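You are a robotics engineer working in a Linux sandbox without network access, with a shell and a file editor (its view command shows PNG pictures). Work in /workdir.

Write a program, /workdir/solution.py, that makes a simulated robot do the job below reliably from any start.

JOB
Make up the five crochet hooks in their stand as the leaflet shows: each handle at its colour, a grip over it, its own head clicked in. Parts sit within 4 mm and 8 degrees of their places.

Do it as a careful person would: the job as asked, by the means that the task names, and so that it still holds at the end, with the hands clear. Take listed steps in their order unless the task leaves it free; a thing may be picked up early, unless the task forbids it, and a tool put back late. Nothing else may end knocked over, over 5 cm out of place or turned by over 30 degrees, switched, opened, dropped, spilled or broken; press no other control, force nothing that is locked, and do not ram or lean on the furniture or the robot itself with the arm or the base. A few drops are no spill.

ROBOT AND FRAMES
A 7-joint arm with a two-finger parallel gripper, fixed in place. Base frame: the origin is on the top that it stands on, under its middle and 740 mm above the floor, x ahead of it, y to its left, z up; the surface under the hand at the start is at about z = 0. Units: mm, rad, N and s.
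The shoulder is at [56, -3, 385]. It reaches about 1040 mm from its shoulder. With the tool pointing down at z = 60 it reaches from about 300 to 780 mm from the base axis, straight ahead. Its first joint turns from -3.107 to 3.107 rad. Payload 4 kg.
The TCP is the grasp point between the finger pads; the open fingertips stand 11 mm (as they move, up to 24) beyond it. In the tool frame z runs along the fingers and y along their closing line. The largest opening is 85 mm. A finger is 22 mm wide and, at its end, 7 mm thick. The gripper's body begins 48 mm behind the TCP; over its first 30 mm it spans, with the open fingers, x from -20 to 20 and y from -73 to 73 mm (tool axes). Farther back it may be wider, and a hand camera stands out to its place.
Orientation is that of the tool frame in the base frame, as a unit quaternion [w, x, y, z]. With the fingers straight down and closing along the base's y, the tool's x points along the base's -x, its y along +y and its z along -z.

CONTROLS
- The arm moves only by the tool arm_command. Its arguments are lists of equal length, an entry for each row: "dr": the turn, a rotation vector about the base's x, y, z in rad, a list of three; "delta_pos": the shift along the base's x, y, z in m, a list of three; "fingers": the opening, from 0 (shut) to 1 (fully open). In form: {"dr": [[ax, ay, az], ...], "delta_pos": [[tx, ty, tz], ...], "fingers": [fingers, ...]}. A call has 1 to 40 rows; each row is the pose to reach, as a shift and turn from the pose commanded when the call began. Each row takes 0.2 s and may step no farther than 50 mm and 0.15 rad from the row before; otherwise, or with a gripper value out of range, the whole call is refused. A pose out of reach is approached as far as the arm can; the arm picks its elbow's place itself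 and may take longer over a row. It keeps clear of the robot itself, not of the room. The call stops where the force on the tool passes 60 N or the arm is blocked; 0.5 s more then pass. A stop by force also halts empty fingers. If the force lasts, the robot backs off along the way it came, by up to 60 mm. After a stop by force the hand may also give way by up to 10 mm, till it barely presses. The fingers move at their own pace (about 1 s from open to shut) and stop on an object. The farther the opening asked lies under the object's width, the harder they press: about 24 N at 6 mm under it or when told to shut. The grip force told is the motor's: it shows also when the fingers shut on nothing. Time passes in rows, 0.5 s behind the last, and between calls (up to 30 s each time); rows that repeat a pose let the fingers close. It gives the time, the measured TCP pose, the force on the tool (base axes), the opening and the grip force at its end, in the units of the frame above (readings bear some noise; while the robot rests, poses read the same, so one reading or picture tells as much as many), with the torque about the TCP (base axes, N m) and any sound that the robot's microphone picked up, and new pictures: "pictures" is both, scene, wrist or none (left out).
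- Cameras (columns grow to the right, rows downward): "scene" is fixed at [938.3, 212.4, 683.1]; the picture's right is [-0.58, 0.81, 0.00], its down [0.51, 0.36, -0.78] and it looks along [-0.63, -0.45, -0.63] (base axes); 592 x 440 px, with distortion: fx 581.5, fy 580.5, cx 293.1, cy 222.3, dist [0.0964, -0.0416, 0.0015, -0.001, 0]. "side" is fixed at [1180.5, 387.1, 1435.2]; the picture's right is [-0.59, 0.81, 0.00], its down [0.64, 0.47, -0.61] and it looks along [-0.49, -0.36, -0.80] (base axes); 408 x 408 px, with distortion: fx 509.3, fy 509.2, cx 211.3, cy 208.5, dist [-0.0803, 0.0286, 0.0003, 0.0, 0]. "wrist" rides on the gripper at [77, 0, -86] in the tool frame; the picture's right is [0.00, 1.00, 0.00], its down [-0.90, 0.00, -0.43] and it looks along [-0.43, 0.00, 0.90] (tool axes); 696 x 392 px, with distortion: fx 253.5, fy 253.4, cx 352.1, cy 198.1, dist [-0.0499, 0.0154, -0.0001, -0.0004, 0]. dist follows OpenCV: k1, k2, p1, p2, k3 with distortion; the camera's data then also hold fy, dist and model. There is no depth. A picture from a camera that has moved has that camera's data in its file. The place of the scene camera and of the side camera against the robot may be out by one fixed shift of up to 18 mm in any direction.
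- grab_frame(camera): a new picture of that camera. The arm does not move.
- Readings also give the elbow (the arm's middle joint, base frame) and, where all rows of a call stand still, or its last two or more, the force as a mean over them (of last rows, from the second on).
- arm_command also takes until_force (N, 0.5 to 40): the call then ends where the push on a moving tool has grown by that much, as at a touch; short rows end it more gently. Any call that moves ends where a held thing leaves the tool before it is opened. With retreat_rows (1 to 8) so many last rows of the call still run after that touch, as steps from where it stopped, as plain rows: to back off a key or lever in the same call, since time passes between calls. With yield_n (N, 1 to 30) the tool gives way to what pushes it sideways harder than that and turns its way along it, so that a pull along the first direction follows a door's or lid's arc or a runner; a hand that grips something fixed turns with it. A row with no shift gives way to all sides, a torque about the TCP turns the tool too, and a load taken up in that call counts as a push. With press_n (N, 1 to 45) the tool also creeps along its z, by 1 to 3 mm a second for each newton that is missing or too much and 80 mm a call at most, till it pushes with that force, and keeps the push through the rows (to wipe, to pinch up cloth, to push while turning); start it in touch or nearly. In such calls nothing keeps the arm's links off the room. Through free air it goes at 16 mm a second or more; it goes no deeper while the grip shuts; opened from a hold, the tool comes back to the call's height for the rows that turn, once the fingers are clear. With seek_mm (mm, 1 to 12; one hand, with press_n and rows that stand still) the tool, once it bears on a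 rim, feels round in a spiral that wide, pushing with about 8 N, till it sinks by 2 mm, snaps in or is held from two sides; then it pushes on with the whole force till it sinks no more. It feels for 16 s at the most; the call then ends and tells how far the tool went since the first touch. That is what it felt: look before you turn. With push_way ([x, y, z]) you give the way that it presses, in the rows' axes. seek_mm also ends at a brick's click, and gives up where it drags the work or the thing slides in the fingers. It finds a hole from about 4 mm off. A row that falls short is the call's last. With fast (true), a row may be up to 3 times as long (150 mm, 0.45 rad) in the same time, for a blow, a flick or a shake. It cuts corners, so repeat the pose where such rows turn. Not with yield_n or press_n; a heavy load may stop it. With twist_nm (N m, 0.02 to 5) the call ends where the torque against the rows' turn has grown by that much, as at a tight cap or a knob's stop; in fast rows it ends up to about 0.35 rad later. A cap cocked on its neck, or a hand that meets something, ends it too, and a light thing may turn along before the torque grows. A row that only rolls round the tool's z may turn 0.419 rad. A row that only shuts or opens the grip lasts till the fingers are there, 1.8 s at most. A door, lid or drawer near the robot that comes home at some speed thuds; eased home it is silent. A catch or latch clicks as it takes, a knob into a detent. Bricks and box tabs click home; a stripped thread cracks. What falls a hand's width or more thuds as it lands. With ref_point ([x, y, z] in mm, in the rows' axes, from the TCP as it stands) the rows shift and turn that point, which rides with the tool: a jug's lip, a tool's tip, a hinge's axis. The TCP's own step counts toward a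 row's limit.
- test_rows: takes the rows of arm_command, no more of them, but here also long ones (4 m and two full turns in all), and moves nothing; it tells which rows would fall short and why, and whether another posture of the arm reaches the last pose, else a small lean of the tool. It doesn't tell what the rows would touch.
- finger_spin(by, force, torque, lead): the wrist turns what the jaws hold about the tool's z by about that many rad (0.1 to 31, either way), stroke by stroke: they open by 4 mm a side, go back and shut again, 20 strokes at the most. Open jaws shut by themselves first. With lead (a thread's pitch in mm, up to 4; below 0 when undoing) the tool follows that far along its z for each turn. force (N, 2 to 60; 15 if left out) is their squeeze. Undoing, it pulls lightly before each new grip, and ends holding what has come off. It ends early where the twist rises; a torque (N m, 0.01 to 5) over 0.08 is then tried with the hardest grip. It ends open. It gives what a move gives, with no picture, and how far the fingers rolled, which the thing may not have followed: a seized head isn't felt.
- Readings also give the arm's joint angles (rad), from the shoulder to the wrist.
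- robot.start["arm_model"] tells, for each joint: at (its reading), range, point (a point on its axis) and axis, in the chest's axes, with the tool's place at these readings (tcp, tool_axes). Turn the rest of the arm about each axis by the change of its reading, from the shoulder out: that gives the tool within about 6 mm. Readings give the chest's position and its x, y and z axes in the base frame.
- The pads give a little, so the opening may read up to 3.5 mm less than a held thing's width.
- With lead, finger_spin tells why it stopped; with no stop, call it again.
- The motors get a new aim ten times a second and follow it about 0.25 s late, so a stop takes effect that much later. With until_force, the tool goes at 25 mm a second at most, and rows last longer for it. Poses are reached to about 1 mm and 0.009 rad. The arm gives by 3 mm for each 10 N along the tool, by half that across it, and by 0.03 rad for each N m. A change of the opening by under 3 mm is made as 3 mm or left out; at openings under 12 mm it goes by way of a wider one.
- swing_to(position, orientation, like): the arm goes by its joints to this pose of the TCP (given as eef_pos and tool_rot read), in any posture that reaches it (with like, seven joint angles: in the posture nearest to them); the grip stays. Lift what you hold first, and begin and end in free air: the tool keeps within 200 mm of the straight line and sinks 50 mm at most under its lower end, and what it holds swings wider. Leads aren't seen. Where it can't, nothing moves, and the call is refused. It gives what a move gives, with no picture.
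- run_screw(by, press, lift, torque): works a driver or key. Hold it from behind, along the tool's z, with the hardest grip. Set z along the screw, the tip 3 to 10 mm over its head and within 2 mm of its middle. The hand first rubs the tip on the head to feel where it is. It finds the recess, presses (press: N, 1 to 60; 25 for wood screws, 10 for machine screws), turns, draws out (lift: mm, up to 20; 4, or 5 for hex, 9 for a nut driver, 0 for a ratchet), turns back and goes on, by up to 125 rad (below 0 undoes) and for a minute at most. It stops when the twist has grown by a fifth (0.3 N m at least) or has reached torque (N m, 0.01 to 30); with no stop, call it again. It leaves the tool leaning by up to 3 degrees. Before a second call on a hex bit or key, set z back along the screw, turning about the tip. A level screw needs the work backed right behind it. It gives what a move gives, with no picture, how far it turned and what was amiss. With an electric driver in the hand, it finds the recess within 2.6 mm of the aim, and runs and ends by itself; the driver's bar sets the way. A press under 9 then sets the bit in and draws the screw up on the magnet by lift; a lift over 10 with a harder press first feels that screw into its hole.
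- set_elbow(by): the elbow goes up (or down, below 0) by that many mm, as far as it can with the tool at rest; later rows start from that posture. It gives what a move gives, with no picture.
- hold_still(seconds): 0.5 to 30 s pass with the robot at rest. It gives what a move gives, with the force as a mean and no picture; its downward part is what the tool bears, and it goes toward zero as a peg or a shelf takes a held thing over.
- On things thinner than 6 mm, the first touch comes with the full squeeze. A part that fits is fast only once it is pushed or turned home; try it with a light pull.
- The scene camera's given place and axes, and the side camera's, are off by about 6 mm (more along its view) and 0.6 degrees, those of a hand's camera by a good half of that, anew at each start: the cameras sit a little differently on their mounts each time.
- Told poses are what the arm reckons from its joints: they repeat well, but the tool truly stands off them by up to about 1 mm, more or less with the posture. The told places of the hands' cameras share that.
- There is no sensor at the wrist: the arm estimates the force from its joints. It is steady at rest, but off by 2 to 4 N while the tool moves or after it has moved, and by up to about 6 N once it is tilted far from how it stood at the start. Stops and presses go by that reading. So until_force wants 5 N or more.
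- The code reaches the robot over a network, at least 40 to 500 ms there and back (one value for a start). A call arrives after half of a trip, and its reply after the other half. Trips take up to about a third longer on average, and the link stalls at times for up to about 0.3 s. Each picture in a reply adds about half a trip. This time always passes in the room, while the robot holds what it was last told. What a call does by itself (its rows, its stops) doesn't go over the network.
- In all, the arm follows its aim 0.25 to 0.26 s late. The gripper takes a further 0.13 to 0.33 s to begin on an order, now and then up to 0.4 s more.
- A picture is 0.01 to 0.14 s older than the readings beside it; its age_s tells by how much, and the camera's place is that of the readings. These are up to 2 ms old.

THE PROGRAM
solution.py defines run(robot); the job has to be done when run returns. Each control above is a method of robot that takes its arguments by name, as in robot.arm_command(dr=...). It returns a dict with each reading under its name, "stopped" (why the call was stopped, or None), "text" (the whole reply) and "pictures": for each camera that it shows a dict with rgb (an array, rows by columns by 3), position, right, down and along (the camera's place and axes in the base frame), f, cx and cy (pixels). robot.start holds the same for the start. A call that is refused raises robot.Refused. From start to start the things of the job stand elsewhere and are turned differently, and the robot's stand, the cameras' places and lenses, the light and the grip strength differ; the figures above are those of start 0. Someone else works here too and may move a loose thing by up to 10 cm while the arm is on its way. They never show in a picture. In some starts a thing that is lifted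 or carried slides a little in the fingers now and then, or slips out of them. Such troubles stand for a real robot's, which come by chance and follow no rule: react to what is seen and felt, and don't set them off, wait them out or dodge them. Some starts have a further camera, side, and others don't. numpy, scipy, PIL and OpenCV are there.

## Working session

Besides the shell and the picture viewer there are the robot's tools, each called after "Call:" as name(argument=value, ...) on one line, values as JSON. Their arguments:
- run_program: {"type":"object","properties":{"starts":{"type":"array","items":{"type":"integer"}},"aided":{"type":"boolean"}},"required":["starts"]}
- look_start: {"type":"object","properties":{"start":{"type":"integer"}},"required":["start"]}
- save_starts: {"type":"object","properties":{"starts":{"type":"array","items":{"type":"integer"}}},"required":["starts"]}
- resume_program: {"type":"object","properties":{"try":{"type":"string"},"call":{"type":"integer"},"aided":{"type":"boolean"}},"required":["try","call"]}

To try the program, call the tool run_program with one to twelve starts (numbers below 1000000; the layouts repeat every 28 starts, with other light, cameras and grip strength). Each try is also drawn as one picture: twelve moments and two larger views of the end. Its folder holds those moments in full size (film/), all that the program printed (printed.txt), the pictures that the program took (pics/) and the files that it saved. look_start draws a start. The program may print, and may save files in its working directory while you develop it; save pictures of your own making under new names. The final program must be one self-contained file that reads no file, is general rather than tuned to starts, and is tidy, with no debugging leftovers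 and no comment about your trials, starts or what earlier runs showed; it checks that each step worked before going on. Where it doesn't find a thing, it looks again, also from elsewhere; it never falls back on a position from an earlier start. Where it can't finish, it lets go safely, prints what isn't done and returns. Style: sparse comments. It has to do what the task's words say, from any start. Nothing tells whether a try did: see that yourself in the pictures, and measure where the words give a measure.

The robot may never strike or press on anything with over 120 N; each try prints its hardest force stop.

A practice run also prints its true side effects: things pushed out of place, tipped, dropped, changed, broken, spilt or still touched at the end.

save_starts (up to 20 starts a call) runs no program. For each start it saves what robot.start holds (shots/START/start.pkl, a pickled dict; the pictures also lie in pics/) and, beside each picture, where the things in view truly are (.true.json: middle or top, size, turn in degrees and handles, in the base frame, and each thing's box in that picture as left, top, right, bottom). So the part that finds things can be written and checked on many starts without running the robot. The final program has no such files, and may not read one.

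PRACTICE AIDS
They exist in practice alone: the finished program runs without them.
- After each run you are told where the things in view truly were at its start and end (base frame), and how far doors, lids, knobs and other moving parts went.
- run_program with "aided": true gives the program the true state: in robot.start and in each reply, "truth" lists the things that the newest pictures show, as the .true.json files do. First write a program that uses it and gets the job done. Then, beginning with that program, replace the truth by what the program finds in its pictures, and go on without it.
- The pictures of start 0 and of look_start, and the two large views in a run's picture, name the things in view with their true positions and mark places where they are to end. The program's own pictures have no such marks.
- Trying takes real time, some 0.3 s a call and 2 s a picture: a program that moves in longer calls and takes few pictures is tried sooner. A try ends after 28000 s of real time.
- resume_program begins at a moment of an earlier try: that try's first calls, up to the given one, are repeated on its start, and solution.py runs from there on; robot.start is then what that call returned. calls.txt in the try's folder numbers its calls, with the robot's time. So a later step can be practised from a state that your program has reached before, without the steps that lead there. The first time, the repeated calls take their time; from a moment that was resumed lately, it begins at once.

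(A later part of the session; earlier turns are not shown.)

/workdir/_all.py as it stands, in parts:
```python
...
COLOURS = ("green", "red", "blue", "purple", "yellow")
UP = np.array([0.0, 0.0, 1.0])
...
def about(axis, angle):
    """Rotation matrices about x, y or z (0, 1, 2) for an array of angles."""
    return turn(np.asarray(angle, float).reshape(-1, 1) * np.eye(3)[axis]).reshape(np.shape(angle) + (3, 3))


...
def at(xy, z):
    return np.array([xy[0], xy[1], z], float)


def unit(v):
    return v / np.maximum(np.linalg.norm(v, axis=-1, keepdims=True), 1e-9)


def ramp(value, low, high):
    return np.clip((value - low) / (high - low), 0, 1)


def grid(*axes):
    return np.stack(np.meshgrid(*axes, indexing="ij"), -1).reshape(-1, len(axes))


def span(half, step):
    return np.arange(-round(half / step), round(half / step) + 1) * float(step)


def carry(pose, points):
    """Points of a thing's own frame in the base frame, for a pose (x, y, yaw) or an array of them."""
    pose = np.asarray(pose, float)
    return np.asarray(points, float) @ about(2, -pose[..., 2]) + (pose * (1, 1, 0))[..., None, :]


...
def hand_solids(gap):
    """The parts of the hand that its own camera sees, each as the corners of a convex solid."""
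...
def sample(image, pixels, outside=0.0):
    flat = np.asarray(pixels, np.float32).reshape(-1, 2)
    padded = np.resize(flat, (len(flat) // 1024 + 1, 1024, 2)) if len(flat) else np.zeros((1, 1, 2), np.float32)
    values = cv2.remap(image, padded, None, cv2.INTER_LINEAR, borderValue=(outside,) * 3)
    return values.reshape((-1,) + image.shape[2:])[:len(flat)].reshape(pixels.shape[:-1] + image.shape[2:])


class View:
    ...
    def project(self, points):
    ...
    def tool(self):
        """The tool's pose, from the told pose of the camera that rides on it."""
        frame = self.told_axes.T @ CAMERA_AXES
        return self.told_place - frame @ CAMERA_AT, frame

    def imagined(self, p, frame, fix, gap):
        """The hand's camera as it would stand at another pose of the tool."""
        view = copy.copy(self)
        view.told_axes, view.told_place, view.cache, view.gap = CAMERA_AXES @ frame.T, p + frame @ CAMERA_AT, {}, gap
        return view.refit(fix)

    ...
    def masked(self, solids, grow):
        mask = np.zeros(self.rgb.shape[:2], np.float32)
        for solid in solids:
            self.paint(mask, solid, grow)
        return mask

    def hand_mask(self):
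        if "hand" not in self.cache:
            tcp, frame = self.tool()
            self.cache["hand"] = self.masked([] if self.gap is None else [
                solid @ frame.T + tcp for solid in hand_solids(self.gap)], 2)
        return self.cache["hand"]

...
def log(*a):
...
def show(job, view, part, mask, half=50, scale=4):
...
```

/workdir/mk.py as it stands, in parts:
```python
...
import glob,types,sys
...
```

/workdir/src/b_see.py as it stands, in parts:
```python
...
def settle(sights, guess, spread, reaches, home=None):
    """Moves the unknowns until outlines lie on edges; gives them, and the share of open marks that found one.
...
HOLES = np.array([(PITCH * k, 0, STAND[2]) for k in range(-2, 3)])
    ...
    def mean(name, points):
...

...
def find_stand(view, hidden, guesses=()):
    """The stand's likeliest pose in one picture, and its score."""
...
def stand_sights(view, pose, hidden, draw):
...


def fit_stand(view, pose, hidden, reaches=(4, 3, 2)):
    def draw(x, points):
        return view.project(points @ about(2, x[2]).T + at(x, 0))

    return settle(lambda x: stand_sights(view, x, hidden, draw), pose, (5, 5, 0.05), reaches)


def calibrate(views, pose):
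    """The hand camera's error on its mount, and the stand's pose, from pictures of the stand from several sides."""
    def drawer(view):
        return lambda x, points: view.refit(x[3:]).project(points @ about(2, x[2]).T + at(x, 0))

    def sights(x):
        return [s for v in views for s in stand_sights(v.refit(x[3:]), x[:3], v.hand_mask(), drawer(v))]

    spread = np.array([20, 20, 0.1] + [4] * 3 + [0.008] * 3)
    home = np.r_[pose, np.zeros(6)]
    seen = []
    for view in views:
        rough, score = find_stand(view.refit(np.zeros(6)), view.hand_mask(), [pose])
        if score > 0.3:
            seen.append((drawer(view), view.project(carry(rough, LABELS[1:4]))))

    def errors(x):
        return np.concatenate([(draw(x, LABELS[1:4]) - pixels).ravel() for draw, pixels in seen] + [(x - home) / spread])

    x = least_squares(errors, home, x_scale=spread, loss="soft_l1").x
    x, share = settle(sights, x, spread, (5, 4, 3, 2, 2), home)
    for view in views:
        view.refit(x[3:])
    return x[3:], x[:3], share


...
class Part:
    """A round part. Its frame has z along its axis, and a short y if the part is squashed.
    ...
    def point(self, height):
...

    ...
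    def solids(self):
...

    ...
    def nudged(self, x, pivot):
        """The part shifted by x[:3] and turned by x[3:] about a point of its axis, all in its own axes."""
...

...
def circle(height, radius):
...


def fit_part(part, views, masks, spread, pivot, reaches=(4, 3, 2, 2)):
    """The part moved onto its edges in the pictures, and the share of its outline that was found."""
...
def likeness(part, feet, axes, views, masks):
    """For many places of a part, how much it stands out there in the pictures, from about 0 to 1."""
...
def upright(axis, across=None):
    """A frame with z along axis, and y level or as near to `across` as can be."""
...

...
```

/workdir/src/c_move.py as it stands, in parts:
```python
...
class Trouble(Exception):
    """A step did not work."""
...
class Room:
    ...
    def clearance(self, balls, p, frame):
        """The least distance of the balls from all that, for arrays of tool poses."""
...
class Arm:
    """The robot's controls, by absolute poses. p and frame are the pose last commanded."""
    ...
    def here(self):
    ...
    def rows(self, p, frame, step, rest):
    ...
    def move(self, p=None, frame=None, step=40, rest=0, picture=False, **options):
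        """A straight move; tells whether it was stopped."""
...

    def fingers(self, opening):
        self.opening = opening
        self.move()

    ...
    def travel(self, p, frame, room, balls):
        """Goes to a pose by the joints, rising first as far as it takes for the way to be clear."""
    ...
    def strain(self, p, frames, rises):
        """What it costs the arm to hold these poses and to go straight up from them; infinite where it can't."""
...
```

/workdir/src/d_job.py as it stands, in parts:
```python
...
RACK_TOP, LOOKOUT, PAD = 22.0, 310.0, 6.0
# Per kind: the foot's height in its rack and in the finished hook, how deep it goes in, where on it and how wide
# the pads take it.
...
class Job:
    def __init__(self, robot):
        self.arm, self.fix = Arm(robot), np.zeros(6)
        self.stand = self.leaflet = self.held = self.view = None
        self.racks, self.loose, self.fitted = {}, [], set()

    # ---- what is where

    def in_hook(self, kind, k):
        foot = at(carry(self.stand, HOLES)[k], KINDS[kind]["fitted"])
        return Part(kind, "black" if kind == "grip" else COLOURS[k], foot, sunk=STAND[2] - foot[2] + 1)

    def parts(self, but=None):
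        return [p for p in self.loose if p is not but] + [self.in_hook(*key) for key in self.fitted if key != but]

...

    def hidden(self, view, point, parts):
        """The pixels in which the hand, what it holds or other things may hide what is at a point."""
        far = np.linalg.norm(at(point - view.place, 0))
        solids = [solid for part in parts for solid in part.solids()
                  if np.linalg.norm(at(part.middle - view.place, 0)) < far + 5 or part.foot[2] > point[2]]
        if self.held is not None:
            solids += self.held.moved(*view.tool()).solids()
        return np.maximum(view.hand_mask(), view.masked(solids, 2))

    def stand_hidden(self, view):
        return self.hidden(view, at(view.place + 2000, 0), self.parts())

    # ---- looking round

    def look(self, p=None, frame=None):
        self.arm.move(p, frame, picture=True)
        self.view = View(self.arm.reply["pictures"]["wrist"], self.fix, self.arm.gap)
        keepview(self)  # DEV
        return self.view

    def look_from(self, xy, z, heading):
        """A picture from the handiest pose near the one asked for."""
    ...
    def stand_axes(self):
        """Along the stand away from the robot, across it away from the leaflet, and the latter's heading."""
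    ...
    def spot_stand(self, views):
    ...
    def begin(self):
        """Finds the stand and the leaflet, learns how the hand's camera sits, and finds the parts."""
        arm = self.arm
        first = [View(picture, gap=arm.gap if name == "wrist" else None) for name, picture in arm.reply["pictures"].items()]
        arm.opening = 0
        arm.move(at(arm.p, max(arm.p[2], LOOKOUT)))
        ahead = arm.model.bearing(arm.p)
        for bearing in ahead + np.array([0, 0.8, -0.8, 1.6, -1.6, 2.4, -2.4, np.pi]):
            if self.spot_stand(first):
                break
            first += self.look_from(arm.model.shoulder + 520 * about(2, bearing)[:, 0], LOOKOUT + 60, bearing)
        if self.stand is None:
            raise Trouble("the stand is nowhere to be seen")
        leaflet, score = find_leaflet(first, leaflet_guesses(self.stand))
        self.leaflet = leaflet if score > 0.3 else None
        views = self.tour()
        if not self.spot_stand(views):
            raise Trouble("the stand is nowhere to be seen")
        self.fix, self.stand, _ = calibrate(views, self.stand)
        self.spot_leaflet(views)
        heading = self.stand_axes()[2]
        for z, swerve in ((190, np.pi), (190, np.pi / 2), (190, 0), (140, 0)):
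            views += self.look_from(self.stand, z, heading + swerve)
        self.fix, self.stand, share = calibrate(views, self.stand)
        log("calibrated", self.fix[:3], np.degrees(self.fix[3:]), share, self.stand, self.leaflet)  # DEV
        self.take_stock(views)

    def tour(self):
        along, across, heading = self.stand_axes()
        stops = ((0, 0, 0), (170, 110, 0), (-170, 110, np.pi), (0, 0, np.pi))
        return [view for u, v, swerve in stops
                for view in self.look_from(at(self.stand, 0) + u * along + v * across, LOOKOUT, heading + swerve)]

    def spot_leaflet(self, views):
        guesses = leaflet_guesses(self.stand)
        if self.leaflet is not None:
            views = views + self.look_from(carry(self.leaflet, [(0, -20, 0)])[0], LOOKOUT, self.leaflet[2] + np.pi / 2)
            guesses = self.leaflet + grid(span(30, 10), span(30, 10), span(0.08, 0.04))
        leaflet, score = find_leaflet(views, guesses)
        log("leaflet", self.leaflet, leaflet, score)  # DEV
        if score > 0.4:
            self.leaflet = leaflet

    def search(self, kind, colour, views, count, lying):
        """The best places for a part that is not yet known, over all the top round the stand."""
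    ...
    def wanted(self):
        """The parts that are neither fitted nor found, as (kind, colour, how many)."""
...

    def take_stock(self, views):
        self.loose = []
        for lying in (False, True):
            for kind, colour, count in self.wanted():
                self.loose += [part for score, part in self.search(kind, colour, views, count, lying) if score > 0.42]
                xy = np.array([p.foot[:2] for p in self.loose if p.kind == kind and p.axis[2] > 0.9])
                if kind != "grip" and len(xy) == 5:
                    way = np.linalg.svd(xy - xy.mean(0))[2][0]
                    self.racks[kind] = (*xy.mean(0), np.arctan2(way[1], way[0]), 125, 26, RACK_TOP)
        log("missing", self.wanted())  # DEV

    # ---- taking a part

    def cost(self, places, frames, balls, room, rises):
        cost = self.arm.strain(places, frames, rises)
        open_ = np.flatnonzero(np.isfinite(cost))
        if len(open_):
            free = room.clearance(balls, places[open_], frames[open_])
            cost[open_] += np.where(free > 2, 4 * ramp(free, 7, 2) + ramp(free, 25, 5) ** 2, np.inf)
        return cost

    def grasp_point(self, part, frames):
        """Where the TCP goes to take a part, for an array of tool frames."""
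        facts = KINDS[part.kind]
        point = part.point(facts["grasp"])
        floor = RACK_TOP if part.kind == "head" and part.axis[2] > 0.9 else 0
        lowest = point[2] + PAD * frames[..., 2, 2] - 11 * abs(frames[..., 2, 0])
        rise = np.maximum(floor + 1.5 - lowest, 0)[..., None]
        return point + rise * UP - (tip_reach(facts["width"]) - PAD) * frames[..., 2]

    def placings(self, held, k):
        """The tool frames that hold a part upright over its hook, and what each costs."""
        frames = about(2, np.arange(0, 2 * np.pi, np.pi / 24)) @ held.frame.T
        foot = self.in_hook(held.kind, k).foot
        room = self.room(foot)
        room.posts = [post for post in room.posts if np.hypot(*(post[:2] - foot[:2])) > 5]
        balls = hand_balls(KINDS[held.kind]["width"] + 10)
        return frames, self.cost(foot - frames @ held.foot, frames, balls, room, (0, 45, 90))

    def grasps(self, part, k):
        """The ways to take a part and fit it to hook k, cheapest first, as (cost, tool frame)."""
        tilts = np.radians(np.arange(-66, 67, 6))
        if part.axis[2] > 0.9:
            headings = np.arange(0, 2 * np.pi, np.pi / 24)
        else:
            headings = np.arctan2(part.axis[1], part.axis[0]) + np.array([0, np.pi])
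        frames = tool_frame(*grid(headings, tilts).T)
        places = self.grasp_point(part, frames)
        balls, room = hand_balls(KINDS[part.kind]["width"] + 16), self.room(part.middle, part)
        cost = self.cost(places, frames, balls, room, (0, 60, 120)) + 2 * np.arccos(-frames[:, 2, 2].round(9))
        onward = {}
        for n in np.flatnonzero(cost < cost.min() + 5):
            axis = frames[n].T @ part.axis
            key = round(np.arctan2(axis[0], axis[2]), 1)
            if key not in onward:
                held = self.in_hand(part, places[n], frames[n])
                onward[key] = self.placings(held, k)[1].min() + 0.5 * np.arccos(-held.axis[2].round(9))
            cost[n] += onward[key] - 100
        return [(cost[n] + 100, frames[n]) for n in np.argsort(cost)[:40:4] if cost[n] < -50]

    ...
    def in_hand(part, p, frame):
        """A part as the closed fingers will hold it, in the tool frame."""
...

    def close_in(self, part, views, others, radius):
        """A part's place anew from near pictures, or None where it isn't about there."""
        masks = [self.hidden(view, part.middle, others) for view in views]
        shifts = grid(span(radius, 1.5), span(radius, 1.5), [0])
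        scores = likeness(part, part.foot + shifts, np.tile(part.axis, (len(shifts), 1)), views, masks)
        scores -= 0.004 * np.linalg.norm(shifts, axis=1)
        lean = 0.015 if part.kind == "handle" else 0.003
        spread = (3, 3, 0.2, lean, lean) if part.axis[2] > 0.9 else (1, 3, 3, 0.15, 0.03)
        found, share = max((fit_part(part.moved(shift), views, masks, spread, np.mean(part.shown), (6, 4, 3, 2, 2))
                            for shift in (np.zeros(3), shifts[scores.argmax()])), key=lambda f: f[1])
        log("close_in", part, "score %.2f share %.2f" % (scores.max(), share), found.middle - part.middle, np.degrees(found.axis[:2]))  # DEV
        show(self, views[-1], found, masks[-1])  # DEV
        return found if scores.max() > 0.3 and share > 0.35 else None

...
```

```bash
cd /workdir
python3 - <<'E'
s=open('src/d_job.py').read()
a=s.index("# Per kind:"); b=s.index("    # ---- what is where")
s=s[:a]+'''# Per kind: the foot's height in its rack and in the finished hook, how deep it goes in, where on it the pads
# take it, its width there, and the opening that holds it. A grip that is squeezed flat won't go over a handle.
KINDS = dict(handle=dict(racked=6, fitted=12, depth=22, grasp=64, width=11, hold=0),
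             grip=dict(racked=0, fitted=58.3, depth=39.7, grasp=22, width=21.6, hold=18.8),
             head=dict(racked=10, fitted=86, depth=12, grasp=19.5, width=15.6, hold=0))


class Job:
    def __init__(self, robot):
        self.arm, self.fix = Arm(robot), np.zeros(6)
        self.stand = self.leaflet = self.view = None
        self.held = self.taken_at = None
        self.racks, self.loose, self.fitted, self.failed_grasps = {}, [], set(), []

'''+s[b:]
a=s.index("    def hidden(self"); b=s.index("    # ---- looking round")
s=s[:a]+'''    def hidden(self, view, parts, point=None):
        """The pixels in which the hand, what it holds or parts may hide what is at a point, or the stand."""
        if point is not None:
            far = np.linalg.norm(at(point - view.place, 0))
            parts = [p for p in parts if np.linalg.norm(at(p.middle - view.place, 0)) < far + 5]
        if self.held is not None:
            parts = parts + [self.held.moved(*view.tool())]
        return np.maximum(view.hand_mask(), view.masked([solid for p in parts for solid in p.solids()], 2))

'''+s[b:]
s=s.replace('''    def look(self, p=None, frame=None):
        self.arm.move(p, frame, picture=True)
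''','''    def look(self, p=None, frame=None):
        down = p is not None and p[2] < self.arm.p[2] - 5
        if self.arm.move(p, frame, picture=True, **(dict(until_force=12) if down else {})):
            raise Trouble("the hand was stopped on its way")
''')
s=s.replace('''        self.fix, self.stand, share = calibrate(views, self.stand)
        log("calibrated", self.fix[:3], np.degrees(self.fix[3:]), share, self.stand, self.leaflet)  # DEV
        self.take_stock(views)
''','''        self.fix, self.stand, share = calibrate(views, self.stand)
        log("calibrated", self.fix[:3], np.degrees(self.fix[3:]), share, self.stand, self.leaflet)  # DEV
        self.take_stock(views)

    def look_round(self, near=None):
        """Finds everything anew, with a nearer look at one place."""
        self.arm.opening = self.arm.opening if self.held else 0
        views = self.tour()
        if self.spot_stand(views):
            self.stand = fit_stand(views, self.stand, [self.hidden(v, self.parts()) for v in views])[0]
        if near is not None:
            views += self.look_at(near)
        self.check_hooks(views)
        self.take_stock(views)

    def look_at(self, xy):
        heading = self.stand_axes()[2]
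        return [view for swerve in (np.pi, 0) for view in self.look_from(xy, 230, heading + swerve) or
                self.look_from(xy, LOOKOUT, heading + swerve)]
''')
a=s.index("    def take_stock(self"); b=s.index("    # ---- taking a part")
s=s[:a]+'''    def take_stock(self, views):
        """Finds the loose parts; while some are missing, looks from farther round the stand."""
        along, across, heading = self.stand_axes()
        farther = [(-300, -60), (300, -60), (-150, 280), (250, 280), (-450, 120), (450, 120), (0, -120)]
        self.loose = []
        while True:
            self.find_loose(views)
            if not self.wanted() or not farther:
                return
            u, v = farther.pop(0)
            place = at(self.stand, 0) + u * along + v * across
            views = views + self.look_from(place, LOOKOUT, heading + np.pi * (v < 0))

    def find_loose(self, views):
        for lying in (False, True):
            for kind, colour, count in self.wanted():
                self.loose += [part for score, part in self.search(kind, colour, views, count, lying) if score > 0.42]
                xy = np.array([p.foot[:2] for p in self.loose if p.kind == kind and p.axis[2] > 0.9])
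                if kind != "grip" and len(xy) == 5:
                    way = np.linalg.svd(xy - xy.mean(0))[2][0]
                    self.racks[kind] = (*xy.mean(0), np.arctan2(way[1], way[0]), 125, 26, RACK_TOP)
        log("missing", self.wanted())  # DEV

    def check_hooks(self, views):
        """Forgets the fitted parts that the pictures don't show in their places."""
        for key in sorted(self.fitted):
            part = self.in_hook(*key)
            if key[0] == "handle" and ("grip", key[1]) in self.fitted:
                continue
            others = [p for p in self.parts() if np.linalg.norm(p.foot[:2] - part.foot[:2]) > 5]
            masks = [self.hidden(view, others, part.middle) for view in views]
            shifts = grid(span(3, 1), span(3, 1), [0])
            score = likeness(part, part.foot + shifts, np.tile(UP, (len(shifts), 1)), views, masks).max()
            log("check", key, "%.2f" % score)  # DEV
            if score < 0.3:
                self.fitted.remove(key)

'''+s[b:]
a=s.index("    def close_in(self")
s=s[:a]+'''    def close_in(self, part, view, others, radius):
        """A part's place anew from a near picture, or None where it isn't about there."""
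        mask = self.hidden(view, others, part.middle)
        shifts = grid(span(radius, 1.5), span(radius, 1.5), [0])
        scores = likeness(part, part.foot + shifts, np.tile(part.axis, (len(shifts), 1)), [view], [mask])
        scores -= 0.004 * np.linalg.norm(shifts, axis=1)
        lean = 0.015 if part.kind == "handle" else 0.003
        spread = (3, 3, 0.2, lean, lean) if part.axis[2] > 0.9 else (0.5, 3, 3, 0.15, 0.02)
        found, share = max((fit_part(part.moved(shift), [view], [mask], spread, np.mean(part.shown), (6, 4, 3, 2, 2))
                            for shift in (np.zeros(3), shifts[scores.argmax()])), key=lambda f: f[1])
        log("close_in", part, "score %.2f share %.2f" % (scores.max(), share), found.middle - part.middle, np.degrees(found.axis[:2]))  # DEV
        show(self, view, found, mask)  # DEV
        return found if scores.max() > 0.25 and share > 0.3 else None

    def choose(self, kind):
        """The part of a kind that is easiest to take next, its hook, and the ways to take it."""
        open_ = [k for k in range(5) if (kind, k) not in self.fitted
                 and all((under, k) in self.fitted for under in itertools.takewhile(kind.__ne__, KINDS))]
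        options = []
        for part in self.loose:
            hooks = [k for k in open_ if part.kind == kind and part.colour in ("black", COLOURS[k])]
            if hooks:
                k = min(hooks, key=lambda k: np.linalg.norm(self.in_hook(kind, k).foot - part.foot))
                options.append((part, k, self.grasps(part, k)))
        return min((o for o in options if o[2]), key=lambda o: o[2][0][0], default=None)

    def pick(self, part, ways):
        arm, facts = self.arm, KINDS[part.kind]
        for cost, frame in ways:
            try:
                arm.travel(self.grasp_point(part, frame) + 120 * UP, frame, self.room(), self.balls(arm.opening))
            except Trouble as trouble:
                log("no way", trouble)  # DEV
                continue
            log("GRASP", part, part.middle, "cost %.2f tilt %.0f" % (cost, np.degrees(np.arcsin(frame[2, 0]))))  # DEV
            if arm.can_reach(self.grasp_point(part, frame)):
                break
        else:
            raise Trouble(f"{part} is out of reach")
        self.failed_grasps.append((part.middle, frame))
        arm.opening = facts["width"] + 16
        others, found = self.parts(part), part
        for rise, radius in ((120, 18), (40, 6)):
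            found = self.close_in(found, self.look(self.grasp_point(found, frame) + rise * UP), others, radius)
            if found is None:
                raise Trouble(f"{part} is no longer where it was")
        p = self.grasp_point(found, frame)
        if arm.move(p, rest=1, until_force=12):
            raise Trouble(f"the hand met something on its way to {part}")
        arm.fingers(facts["hold"])
        arm.move(rest=2)
        log("closed", arm.gap, arm.reply["gripper_force"])  # DEV
        self.loose.remove(part)
        self.held, self.taken_at = self.in_hand(found, p, frame), (p, frame)
        self.check_grasp()
        arm.move(p + 25 * UP, step=8)
        arm.move(p + 120 * UP)
        self.check_grasp()

    def holding(self):
        facts = KINDS[self.held.kind]
        if self.held.kind == "grip":
            return self.arm.reply["gripper_force"] > 1.2 and self.arm.gap > facts["hold"] - 0.2
        return self.arm.gap > 0.55 * facts["width"]

    def check_grasp(self):
        if not self.holding():
            part, self.held = self.held, None
            raise Trouble(f"{part} is not in the hand")

    # ---- fitting a part

    def see_held(self, view):
        """Checks whether the part has slid or turned in the fingers, and follows it if so."""
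        self.check_grasp()
        tcp, frame = view.tool()
        held, pivot = self.held, KINDS[self.held.kind]["grasp"]
        squash = np.diag([1, min((view.gap + 1) / 21.6, 1) if held.kind == "grip" else 1, 1])
        part = Part(held.kind, held.colour, held.foot, held.frame @ squash).moved(tcp, frame)
        mask = view.masked([solid @ frame.T + tcp for solid in hand_solids(view.gap)[2:]], 1)
        steady, before = fit_part(part, [view], [mask], (0.2, 0.2, 0.3, 0.002, 0.003), pivot, (2, 2))
        slid, after = max((fit_part(part.nudged((0, 0, down, 0, tilt), pivot), [view], [mask], (0.7, 0.2, 3, 0.002, 0.05), pivot)
                           for down in (0, -3, -6, -10, -15, 4) for tilt in (0, -0.12, 0.12)), key=lambda f: f[1])
        a, b = (part.frame.T @ (q.point(pivot) - part.point(pivot)) for q in (steady, slid))  # DEV
        log("held", "steady %.2f" % before, a, "slid %.2f" % after, b, "tilt %.1f" % np.degrees(part.frame[:, 0] @ slid.axis), "SLIP" * int(after > before + 0.1))  # DEV
        show(self, view, slid if after > before + 0.1 else steady, mask)  # DEV
        if after > before + 0.1:
            self.held = self.in_hand(slid, tcp, frame)

    def see_stand(self, view):
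        """The stand's pose anew; tells how far it has moved."""
        hidden = self.hidden(view, self.parts())
        pose, score = find_stand(view, view.hand_mask(), [self.stand])
        pose, share = fit_stand([view], pose, [hidden])
        log("stand", "score %.2f share %.2f" % (score, share), (pose - self.stand) * (1, 1, 57.3))  # DEV
        if score < 0.2 or share < 0.45:
            return np.inf
        moved = np.abs(carry(pose, HOLES) - carry(self.stand, HOLES)).max()
        self.stand = pose
        return moved

    def see_seat(self, view, kind, k):
        """Where the part's foot has to go, from the handle that takes it; or None."""
        seat = self.in_hook(kind, k).foot
        if kind == "handle":
            return seat
        handle = self.in_hook("handle", k)
        others = [p for p in self.parts() if np.linalg.norm(p.foot[:2] - seat[:2]) > 5]
        if kind == "grip":
            handle = self.close_in(handle, view, others, 4)
        else:
            grip = self.close_in(self.in_hook("grip", k), view, others, 4)
            top = handle.point(86) if grip is None else grip.point(39)
            handle = Part("handle", handle.colour, at(top, handle.foot[2]), sunk=84)
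            mask = self.hidden(view, others, top)
            handle, share = fit_part(handle, [view], [mask], (1.5, 1.5, 0.1, 0.001, 0.001), 86)
            log("top share %.2f" % share, handle.point(86) - top)  # DEV
            show(self, view, handle, mask)  # DEV
            handle = handle if share > 0.3 else grip and handle.moved(at(top - handle.foot, 0))
        log("handle top at", handle and handle.point(86) - seat)  # DEV
        return handle and at(handle.point(86), seat[2])

    def viewpoint(self, mouth, frame):
        """A place near the opening from which the held part doesn't hide it."""
        ring, over = circle(0, 9)[:, 0] + mouth, mouth - frame @ self.held.foot
        ahead = unit(np.cross(frame[:, 1], UP))
        room, balls, best = self.room(mouth), self.balls(self.arm.gap), []
        for rise, aside in grid((24, 36, 50), (0, 15, -15, 30, -30, 45, -45)):
            p = over + rise * UP + aside * ahead
            view = self.view.imagined(p, frame, self.fix, self.arm.gap)
            covered = sample(self.hidden(view, []), view.project(ring), 1.0).mean()
            tight = room.clearance(balls, p, frame) < 6 or np.isinf(self.arm.strain(p[None], frame[None], [0])[0])
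            best.append((100 * covered + 0.3 * rise + 0.4 * abs(aside) + 1000 * tight, len(best), p))
        return min(best)[2]

    def line_up(self, k):
        """Brings the held part over its place and measures both; gives the TCP's pose with the part seated."""
        arm, kind = self.arm, self.held.kind
        for _ in range(4):
            frames, costs = self.placings(self.held, k)
            frame = frames[np.argmin(costs + 0.15 * (3 - np.sum(frames * arm.frame, (1, 2))))]
            mouth = self.in_hook(kind, k).point(KINDS[kind]["depth"])
            near = self.viewpoint(mouth, frame)
            high = at(near, max(near[2] + 20, 125 - (frame @ self.held.foot)[2]))
            if np.linalg.norm(arm.p[:2] - near[:2]) > 55 or np.sum(frame * arm.frame) < 2.9:
                arm.travel(high, frame, self.room(), self.balls(arm.gap))
            moved = self.see_stand(self.look(at(high, max(high[2], arm.p[2])), frame))
            if moved < 4:
                view = self.look(near)
                self.see_held(view)
                moved = self.see_stand(view)
            if moved < 4:
                seat = self.see_seat(view, kind, k)
                if seat is None:
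                    raise Trouble(f"the {COLOURS[k]} handle is not in its place")
                frame = upright(UP, frame[:, 1]) @ self.held.frame.T
                return seat - frame @ self.held.foot, frame
            arm.move(at(arm.p, high[2] + 40))
            if np.isinf(moved):
                self.spot_stand(self.look_at(self.stand))
        raise Trouble("the stand can't be made out")

    def push(self, p, force):
        """Goes down to p; tells how far the tool stays above it."""
        self.arm.move(p, step=2, rest=2, until_force=force)
        return self.arm.here[2] - p[2]

    def insert(self, p, frame):
        """One try to put the held part home, with the TCP at p; tells whether it is."""
        arm, kind = self.arm, self.held.kind
        depth = KINDS[kind]["depth"]
        arm.move(at(p, max(arm.p[2], p[2] + depth + 5)), frame)
        if arm.move(p + (depth + 5) * UP, rest=1, until_force=10):
            return False
        entered = dict(handle=6, grip=6, head=4)[kind]
        lag = self.push(p + (depth - entered) * UP, 12)
        log("ENTER", kind, "lag %.1f" % lag)  # DEV
        if lag > dict(handle=2.5, grip=1.3, head=2)[kind]:
            return False
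        if kind != "head":
            lag = self.push(p - 2 * UP, 14) - 2
            log("HOME", kind, "short %.1f" % lag)  # DEV
            return lag < 2.5
        for beyond in (7, 11, 15):
            self.push(p - beyond * UP, 30)
            log("HOME", kind, "short %.1f" % (arm.here[2] - p[2]), arm.reply.get("heard"))  # DEV
            if "snap" in str(arm.reply.get("heard")):
                return True
        return False

    def fit(self, k):
        arm, kind = self.arm, self.held.kind
        for aside in np.array([(0, 0), (0, 0), (1.3, 0), (-1.3, 0), (0, 1.3), (0, -1.3)]):
            p, frame = self.line_up(k)
            p = p + upright(UP, frame[:, 1]) @ at(aside, 0)
            home = self.insert(p, frame)
            arm.move(at(p, arm.here[2] + 0.5), frame)
            self.check_grasp()
            if home:
                break
            log("MISS", kind, k)  # DEV
            arm.move(p + (KINDS[kind]["depth"] + 12) * UP, step=10)
        else:
            raise Trouble(f"{self.held} does not go into its place")
        self.let_go()
        self.fitted.add((kind, k))
        self.failed_grasps.pop()
        self.check_fitted(kind, k)

    def let_go(self):
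        self.arm.fingers(KINDS[self.held.kind]["width"] + 11)
        self.held = None
        self.arm.move(self.arm.p + 20 * UP, step=10)

    def check_fitted(self, kind, k):
        part = self.in_hook(kind, k)
        others = [p for p in self.parts() if np.linalg.norm(p.foot[:2] - part.foot[:2]) > 5]
        found = self.close_in(part, self.look(self.arm.p + 50 * UP), others, 3)
        log("FITTED", kind, k, found and found.middle - part.middle)  # DEV
        if found is None:
            raise Trouble(f"{part} does not show in its place")

    def put_back(self):
        """Sets what the hand holds down where it was taken."""
        arm, (p, frame) = self.arm, self.taken_at
        try:
            arm.travel(p + 120 * UP, frame, self.room(), self.balls(arm.gap))
            arm.move(p, rest=1, until_force=8)
        except Trouble:
            pass
        self.let_go()

    def back_off(self):
        arm = self.arm
        if self.held is not None and not self.holding():
            self.held = None
        if self.held is None and arm.opening < 20:
            arm.fingers(max(arm.gap + 10, 20))
        arm.move(at(arm.p, max(arm.p[2], min(arm.p[2] + 130, 260))), step=20)
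        if self.held is not None:
            self.put_back()

    # ---- all of it

    def missing(self):
        return [(kind, k) for kind in KINDS for k in range(5) if (kind, k) not in self.fitted]

    def work(self):
        self.begin()
        setbacks = 0
        while setbacks < 14:
            if not self.missing():
                self.look_round()
                if not self.missing():
                    return
            kind, near = self.missing()[0][0], None
            try:
                choice = self.choose(kind)
                if choice is None:
                    setbacks += 4
                    raise Trouble(f"no {kind} is to be had")
                part, k, ways = choice
                self.pick(part, ways)
                self.fit(k)
            except Trouble as trouble:
                log("TROUBLE", trouble)  # DEV
                setbacks += 1
                near = self.arm.here
                self.back_off()
                self.look_round(near)


def run(robot):
    job = Job(robot)
    try:
        job.work()
    except (Trouble, robot.Refused) as trouble:
        print("Stopped:", trouble)
        job.back_off()
    for kind, k in job.missing():
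        print(f"Not done: the {kind} of the {COLOURS[k]} hook.")
'''
s=s.replace('''        onward = {}
''','''        for middle, frame in self.failed_grasps:
            if np.linalg.norm(middle - part.middle) < 8:
                cost += 1.5 * ramp(np.sum(frames * frame, (1, 2)), 2, 3)
        onward = {}
''')
open('src/d_job.py','w').write(s)

s=open('src/b_see.py').read()
a=s.index("def fit_stand"); b=s.index("def calibrate")
s=s[:a]+'''def fit_stand(views, pose, masks):
    def drawer(view):
        return lambda x, points: view.project(points @ about(2, x[2]).T + at(x, 0))

    def sights(x):
        return [s for view, mask in zip(views, masks) for s in stand_sights(view, x, mask, drawer(view))]

    return settle(sights, pose, (5, 5, 0.05), (6, 4, 3, 2))


'''+s[b:]
open('src/b_see.py','w').write(s)
s=open('src/c_move.py').read()
s=s.replace('''    def fingers(self, opening):''','''    def can_reach(self, p):
        return "fall short" not in self.robot.test_rows(**self.rows(p, self.frame, 40, 0))["text"]

    def fingers(self, opening):''')
open('src/c_move.py','w').write(s)
E
python3 mk.py && python3 -c "import solution"
```

```text
(no output)
```

Call:
run_program(starts=[0,8,10])

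```text
start 0: the program ran to its end; ended at 2389 s after 843 calls; force stops 0; side effects: none; picture: runs/012_start0/film.png
truly, at the start (base frame, mm): hook stand middle [387.0, -309.0, 17.0], turned -177.0 degrees; green hook handle middle [531.0, -174.0, 49.0], turned -173.0 degrees; rubber grip middle [699.0, -252.0, 20.0], turned -168.0 degrees; red hook handle middle [432.0, -186.0, 49.0], turned -173.0 degrees; rubber grip middle [566.0, -269.0, 20.0], turned 18.0 degrees; blue hook handle middle [630.0, -163.0, 49.0], turned -173.0 degrees; rubber grip middle [185.0, -332.0, 20.0], turned 68.0 degrees; purple hook handle middle [481.0, -180.0, 49.0], turned -173.0 degrees; rubber grip middle [133.0, -269.0, 20.0], turned 156.0 degrees; yellow hook handle middle [581.0, -169.0, 49.0], turned -173.0 degrees; rubber grip middle [155.0, -375.0, 20.0], turned 159.0 degrees; green hook head middle [201.0, -131.0, 44.0], turned 162.0 degrees; red hook head middle [344.0, -177.0, 44.0], turned 162.0 degrees; blue hook head middle [153.0, -116.0, 44.0], turned 162.0 degrees; purple hook head middle [296.0, -162.0, 44.0], turned 162.0 degrees; yellow hook head middle [249.0, -146.0, 44.0], turned 162.0 degrees
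truly, at the end (base frame, mm): hook stand middle [387.0, -309.0, 17.0], turned -177.0 degrees; green hook handle middle [563.0, -160.0, 30.0], turned 118.0 degrees; rubber grip middle [699.0, -252.0, 20.0], turned -168.0 degrees; red hook handle middle [439.0, -306.0, 55.0], turned -174.0 degrees; rubber grip middle [566.0, -269.0, 20.0], turned 18.0 degrees; blue hook handle middle [833.0, -206.0, 8.0], turned 160.0 degrees; rubber grip middle [185.0, -332.0, 20.0], turned 68.0 degrees; purple hook handle middle [456.0, -209.0, 30.0], turned 132.0 degrees; rubber grip middle [133.0, -269.0, 20.0], turned 156.0 degrees; yellow hook handle middle [613.0, -152.0, 30.0], turned 135.0 degrees; rubber grip middle [155.0, -375.0, 20.0], turned 159.0 degrees; green hook head middle [201.0, -131.0, 44.0], turned 162.0 degrees; red hook head middle [344.0, -177.0, 44.0], turned 162.0 degrees; blue hook head middle [153.0, -116.0, 44.0], turned 162.0 degrees; purple hook head middle [296.0, -162.0, 44.0], turned 162.0 degrees; yellow hook head middle [249.0, -146.0, 44.0], turned 162.0 degrees
Not done: the handle of the green hook.
Not done: the handle of the blue hook.
Not done: the handle of the purple hook.
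Not done: the handle of the yellow hook.
Not done: the grip of the green hook.
Not done: the grip of the red hook.
Not done: the grip of the blue hook.
Not done: the grip of the purple hook.
Not done: the grip of the yellow hook.
Not done: the head of the green hook.
Not done: the head of the red hook.
Not done: the head of the blue hook.
Not done: the head of the purple hook.
Not done: the head of the yellow hook.

start 8: the program ran to its end; ended at 1550 s after 597 calls; force stops 0; side effects: none; picture: runs/012_start8/film.png
truly, at the start (base frame, mm): hook stand middle [667.0, -312.0, 17.0], turned -5.0 degrees; green hook handle middle [735.0, -97.0, 49.0], turned -178.0 degrees; rubber grip middle [962.0, -346.0, 20.0], turned -95.0 degrees; red hook handle middle [635.0, -100.0, 49.0], turned -178.0 degrees; rubber grip middle [909.0, -240.0, 20.0], turned 38.0 degrees; blue hook handle middle [835.0, -94.0, 49.0], turned -178.0 degrees; rubber grip middle [403.0, -262.0, 20.0], turned 169.0 degrees; purple hook handle middle [685.0, -98.0, 49.0], turned -178.0 degrees; rubber grip middle [388.0, -416.0, 20.0], turned -162.0 degrees; yellow hook handle middle [785.0, -96.0, 49.0], turned -178.0 degrees; rubber grip middle [461.0, -278.0, 20.0], turned -149.0 degrees; green hook head middle [450.0, -185.0, 44.0], turned -176.0 degrees; red hook head middle [600.0, -173.0, 44.0], turned -176.0 degrees; blue hook head middle [400.0, -188.0, 44.0], turned -176.0 degrees; purple hook head middle [550.0, -177.0, 44.0], turned -176.0 degrees; yellow hook head middle [500.0, -181.0, 44.0], turned -176.0 degrees
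truly, at the end (base frame, mm): hook stand middle [667.0, -312.0, 17.0], turned -5.0 degrees; green hook handle middle [764.0, -79.0, 30.0], turned 122.0 degrees; rubber grip middle [962.0, -346.0, 20.0], turned -95.0 degrees; red hook handle middle [616.0, -308.0, 55.0], turned -179.0 degrees; rubber grip middle [909.0, -240.0, 20.0], turned 38.0 degrees; blue hook handle middle [668.0, -313.0, 55.0], turned 151.0 degrees; rubber grip middle [403.0, -262.0, 20.0], turned 169.0 degrees; purple hook handle middle [706.0, -312.0, 77.0], turned -159.0 degrees; rubber grip middle [388.0, -416.0, 20.0], turned -162.0 degrees; yellow hook handle middle [772.0, -321.0, 55.0], turned 166.0 degrees; rubber grip middle [461.0, -278.0, 20.0], turned -149.0 degrees; green hook head middle [450.0, -185.0, 44.0], turned -176.0 degrees; red hook head middle [600.0, -173.0, 44.0], turned -176.0 degrees; blue hook head middle [400.0, -188.0, 44.0], turned -176.0 degrees; purple hook head middle [550.0, -177.0, 44.0], turned -176.0 degrees; yellow hook head middle [500.0, -181.0, 44.0], turned -176.0 degrees
Not done: the handle of the green hook.
Not done: the handle of the purple hook.
Not done: the grip of the green hook.
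Not done: the grip of the red hook.
Not done: the grip of the blue hook.
Not done: the grip of the purple hook.
Not done: the grip of the yellow hook.
Not done: the head of the green hook.
Not done: the head of the red hook.
Not done: the head of the blue hook.
Not done: the head of the purple hook.
Not done: the head of the yellow hook.

start 10: the program ran to its end; ended at 3378 s after 1916 calls; force stops 0; side effects: none; picture: runs/012_start10/film.png
truly, at the start (base frame, mm): hook stand middle [277.0, 441.0, 17.0], turned 82.0 degrees; green hook handle middle [124.0, 594.0, 49.0], turned -93.0 degrees; rubber grip middle [149.0, 779.0, 20.0], turned 179.0 degrees; red hook handle middle [119.0, 494.0, 49.0], turned -93.0 degrees; rubber grip middle [270.0, 614.0, 20.0], turned -9.0 degrees; blue hook handle middle [129.0, 694.0, 49.0], turned -93.0 degrees; rubber grip middle [283.0, 232.0, 20.0], turned -49.0 degrees; purple hook handle middle [122.0, 544.0, 49.0], turned -93.0 degrees; rubber grip middle [369.0, 191.0, 20.0], turned -25.0 degrees; yellow hook handle middle [126.0, 644.0, 49.0], turned -93.0 degrees; rubber grip middle [233.0, 244.0, 20.0], turned -59.0 degrees; green hook head middle [136.0, 200.0, 44.0], turned -85.0 degrees; red hook head middle [123.0, 350.0, 44.0], turned -85.0 degrees; blue hook head middle [140.0, 151.0, 44.0], turned -85.0 degrees; purple hook head middle [127.0, 300.0, 44.0], turned -85.0 degrees; yellow hook head middle [131.0, 250.0, 44.0], turned -85.0 degrees
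truly, at the end (base frame, mm): hook stand middle [277.0, 441.0, 17.0], turned 82.0 degrees; green hook handle middle [212.0, 621.0, 8.0], turned -125.0 degrees; rubber grip middle [149.0, 779.0, 20.0], turned 179.0 degrees; red hook handle middle [271.0, 390.0, 55.0], turned -100.0 degrees; rubber grip middle [270.0, 614.0, 20.0], turned -9.0 degrees; blue hook handle middle [125.0, 749.0, 18.0], turned 57.0 degrees; rubber grip middle [283.0, 232.0, 20.0], turned -49.0 degrees; purple hook handle middle [226.0, 526.0, 8.0], turned 176.0 degrees; rubber grip middle [369.0, 191.0, 20.0], turned -25.0 degrees; yellow hook handle middle [147.0, 670.0, 30.0], turned -28.0 degrees; rubber grip middle [233.0, 244.0, 20.0], turned -59.0 degrees; green hook head middle [136.0, 200.0, 44.0], turned -85.0 degrees; red hook head middle [123.0, 350.0, 44.0], turned -85.0 degrees; purple hook head middle [127.0, 300.0, 44.0], turned -85.0 degrees; yellow hook head middle [131.0, 250.0, 44.0], turned -85.0 degrees; hook set leaflet middle [473.0, 455.0, 133.0], turned -85.0 degrees
Not done: the handle of the green hook.
Not done: the handle of the blue hook.
Not done: the handle of the purple hook.
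Not done: the handle of the yellow hook.
Not done: the grip of the green hook.
Not done: the grip of the red hook.
Not done: the grip of the blue hook.
Not done: the grip of the purple hook.
Not done: the grip of the yellow hook.
Not done: the head of the green hook.
Not done: the head of the red hook.
Not done: the head of the blue hook.
Not done: the head of the purple hook.
Not done: the head of the yellow hook.
```

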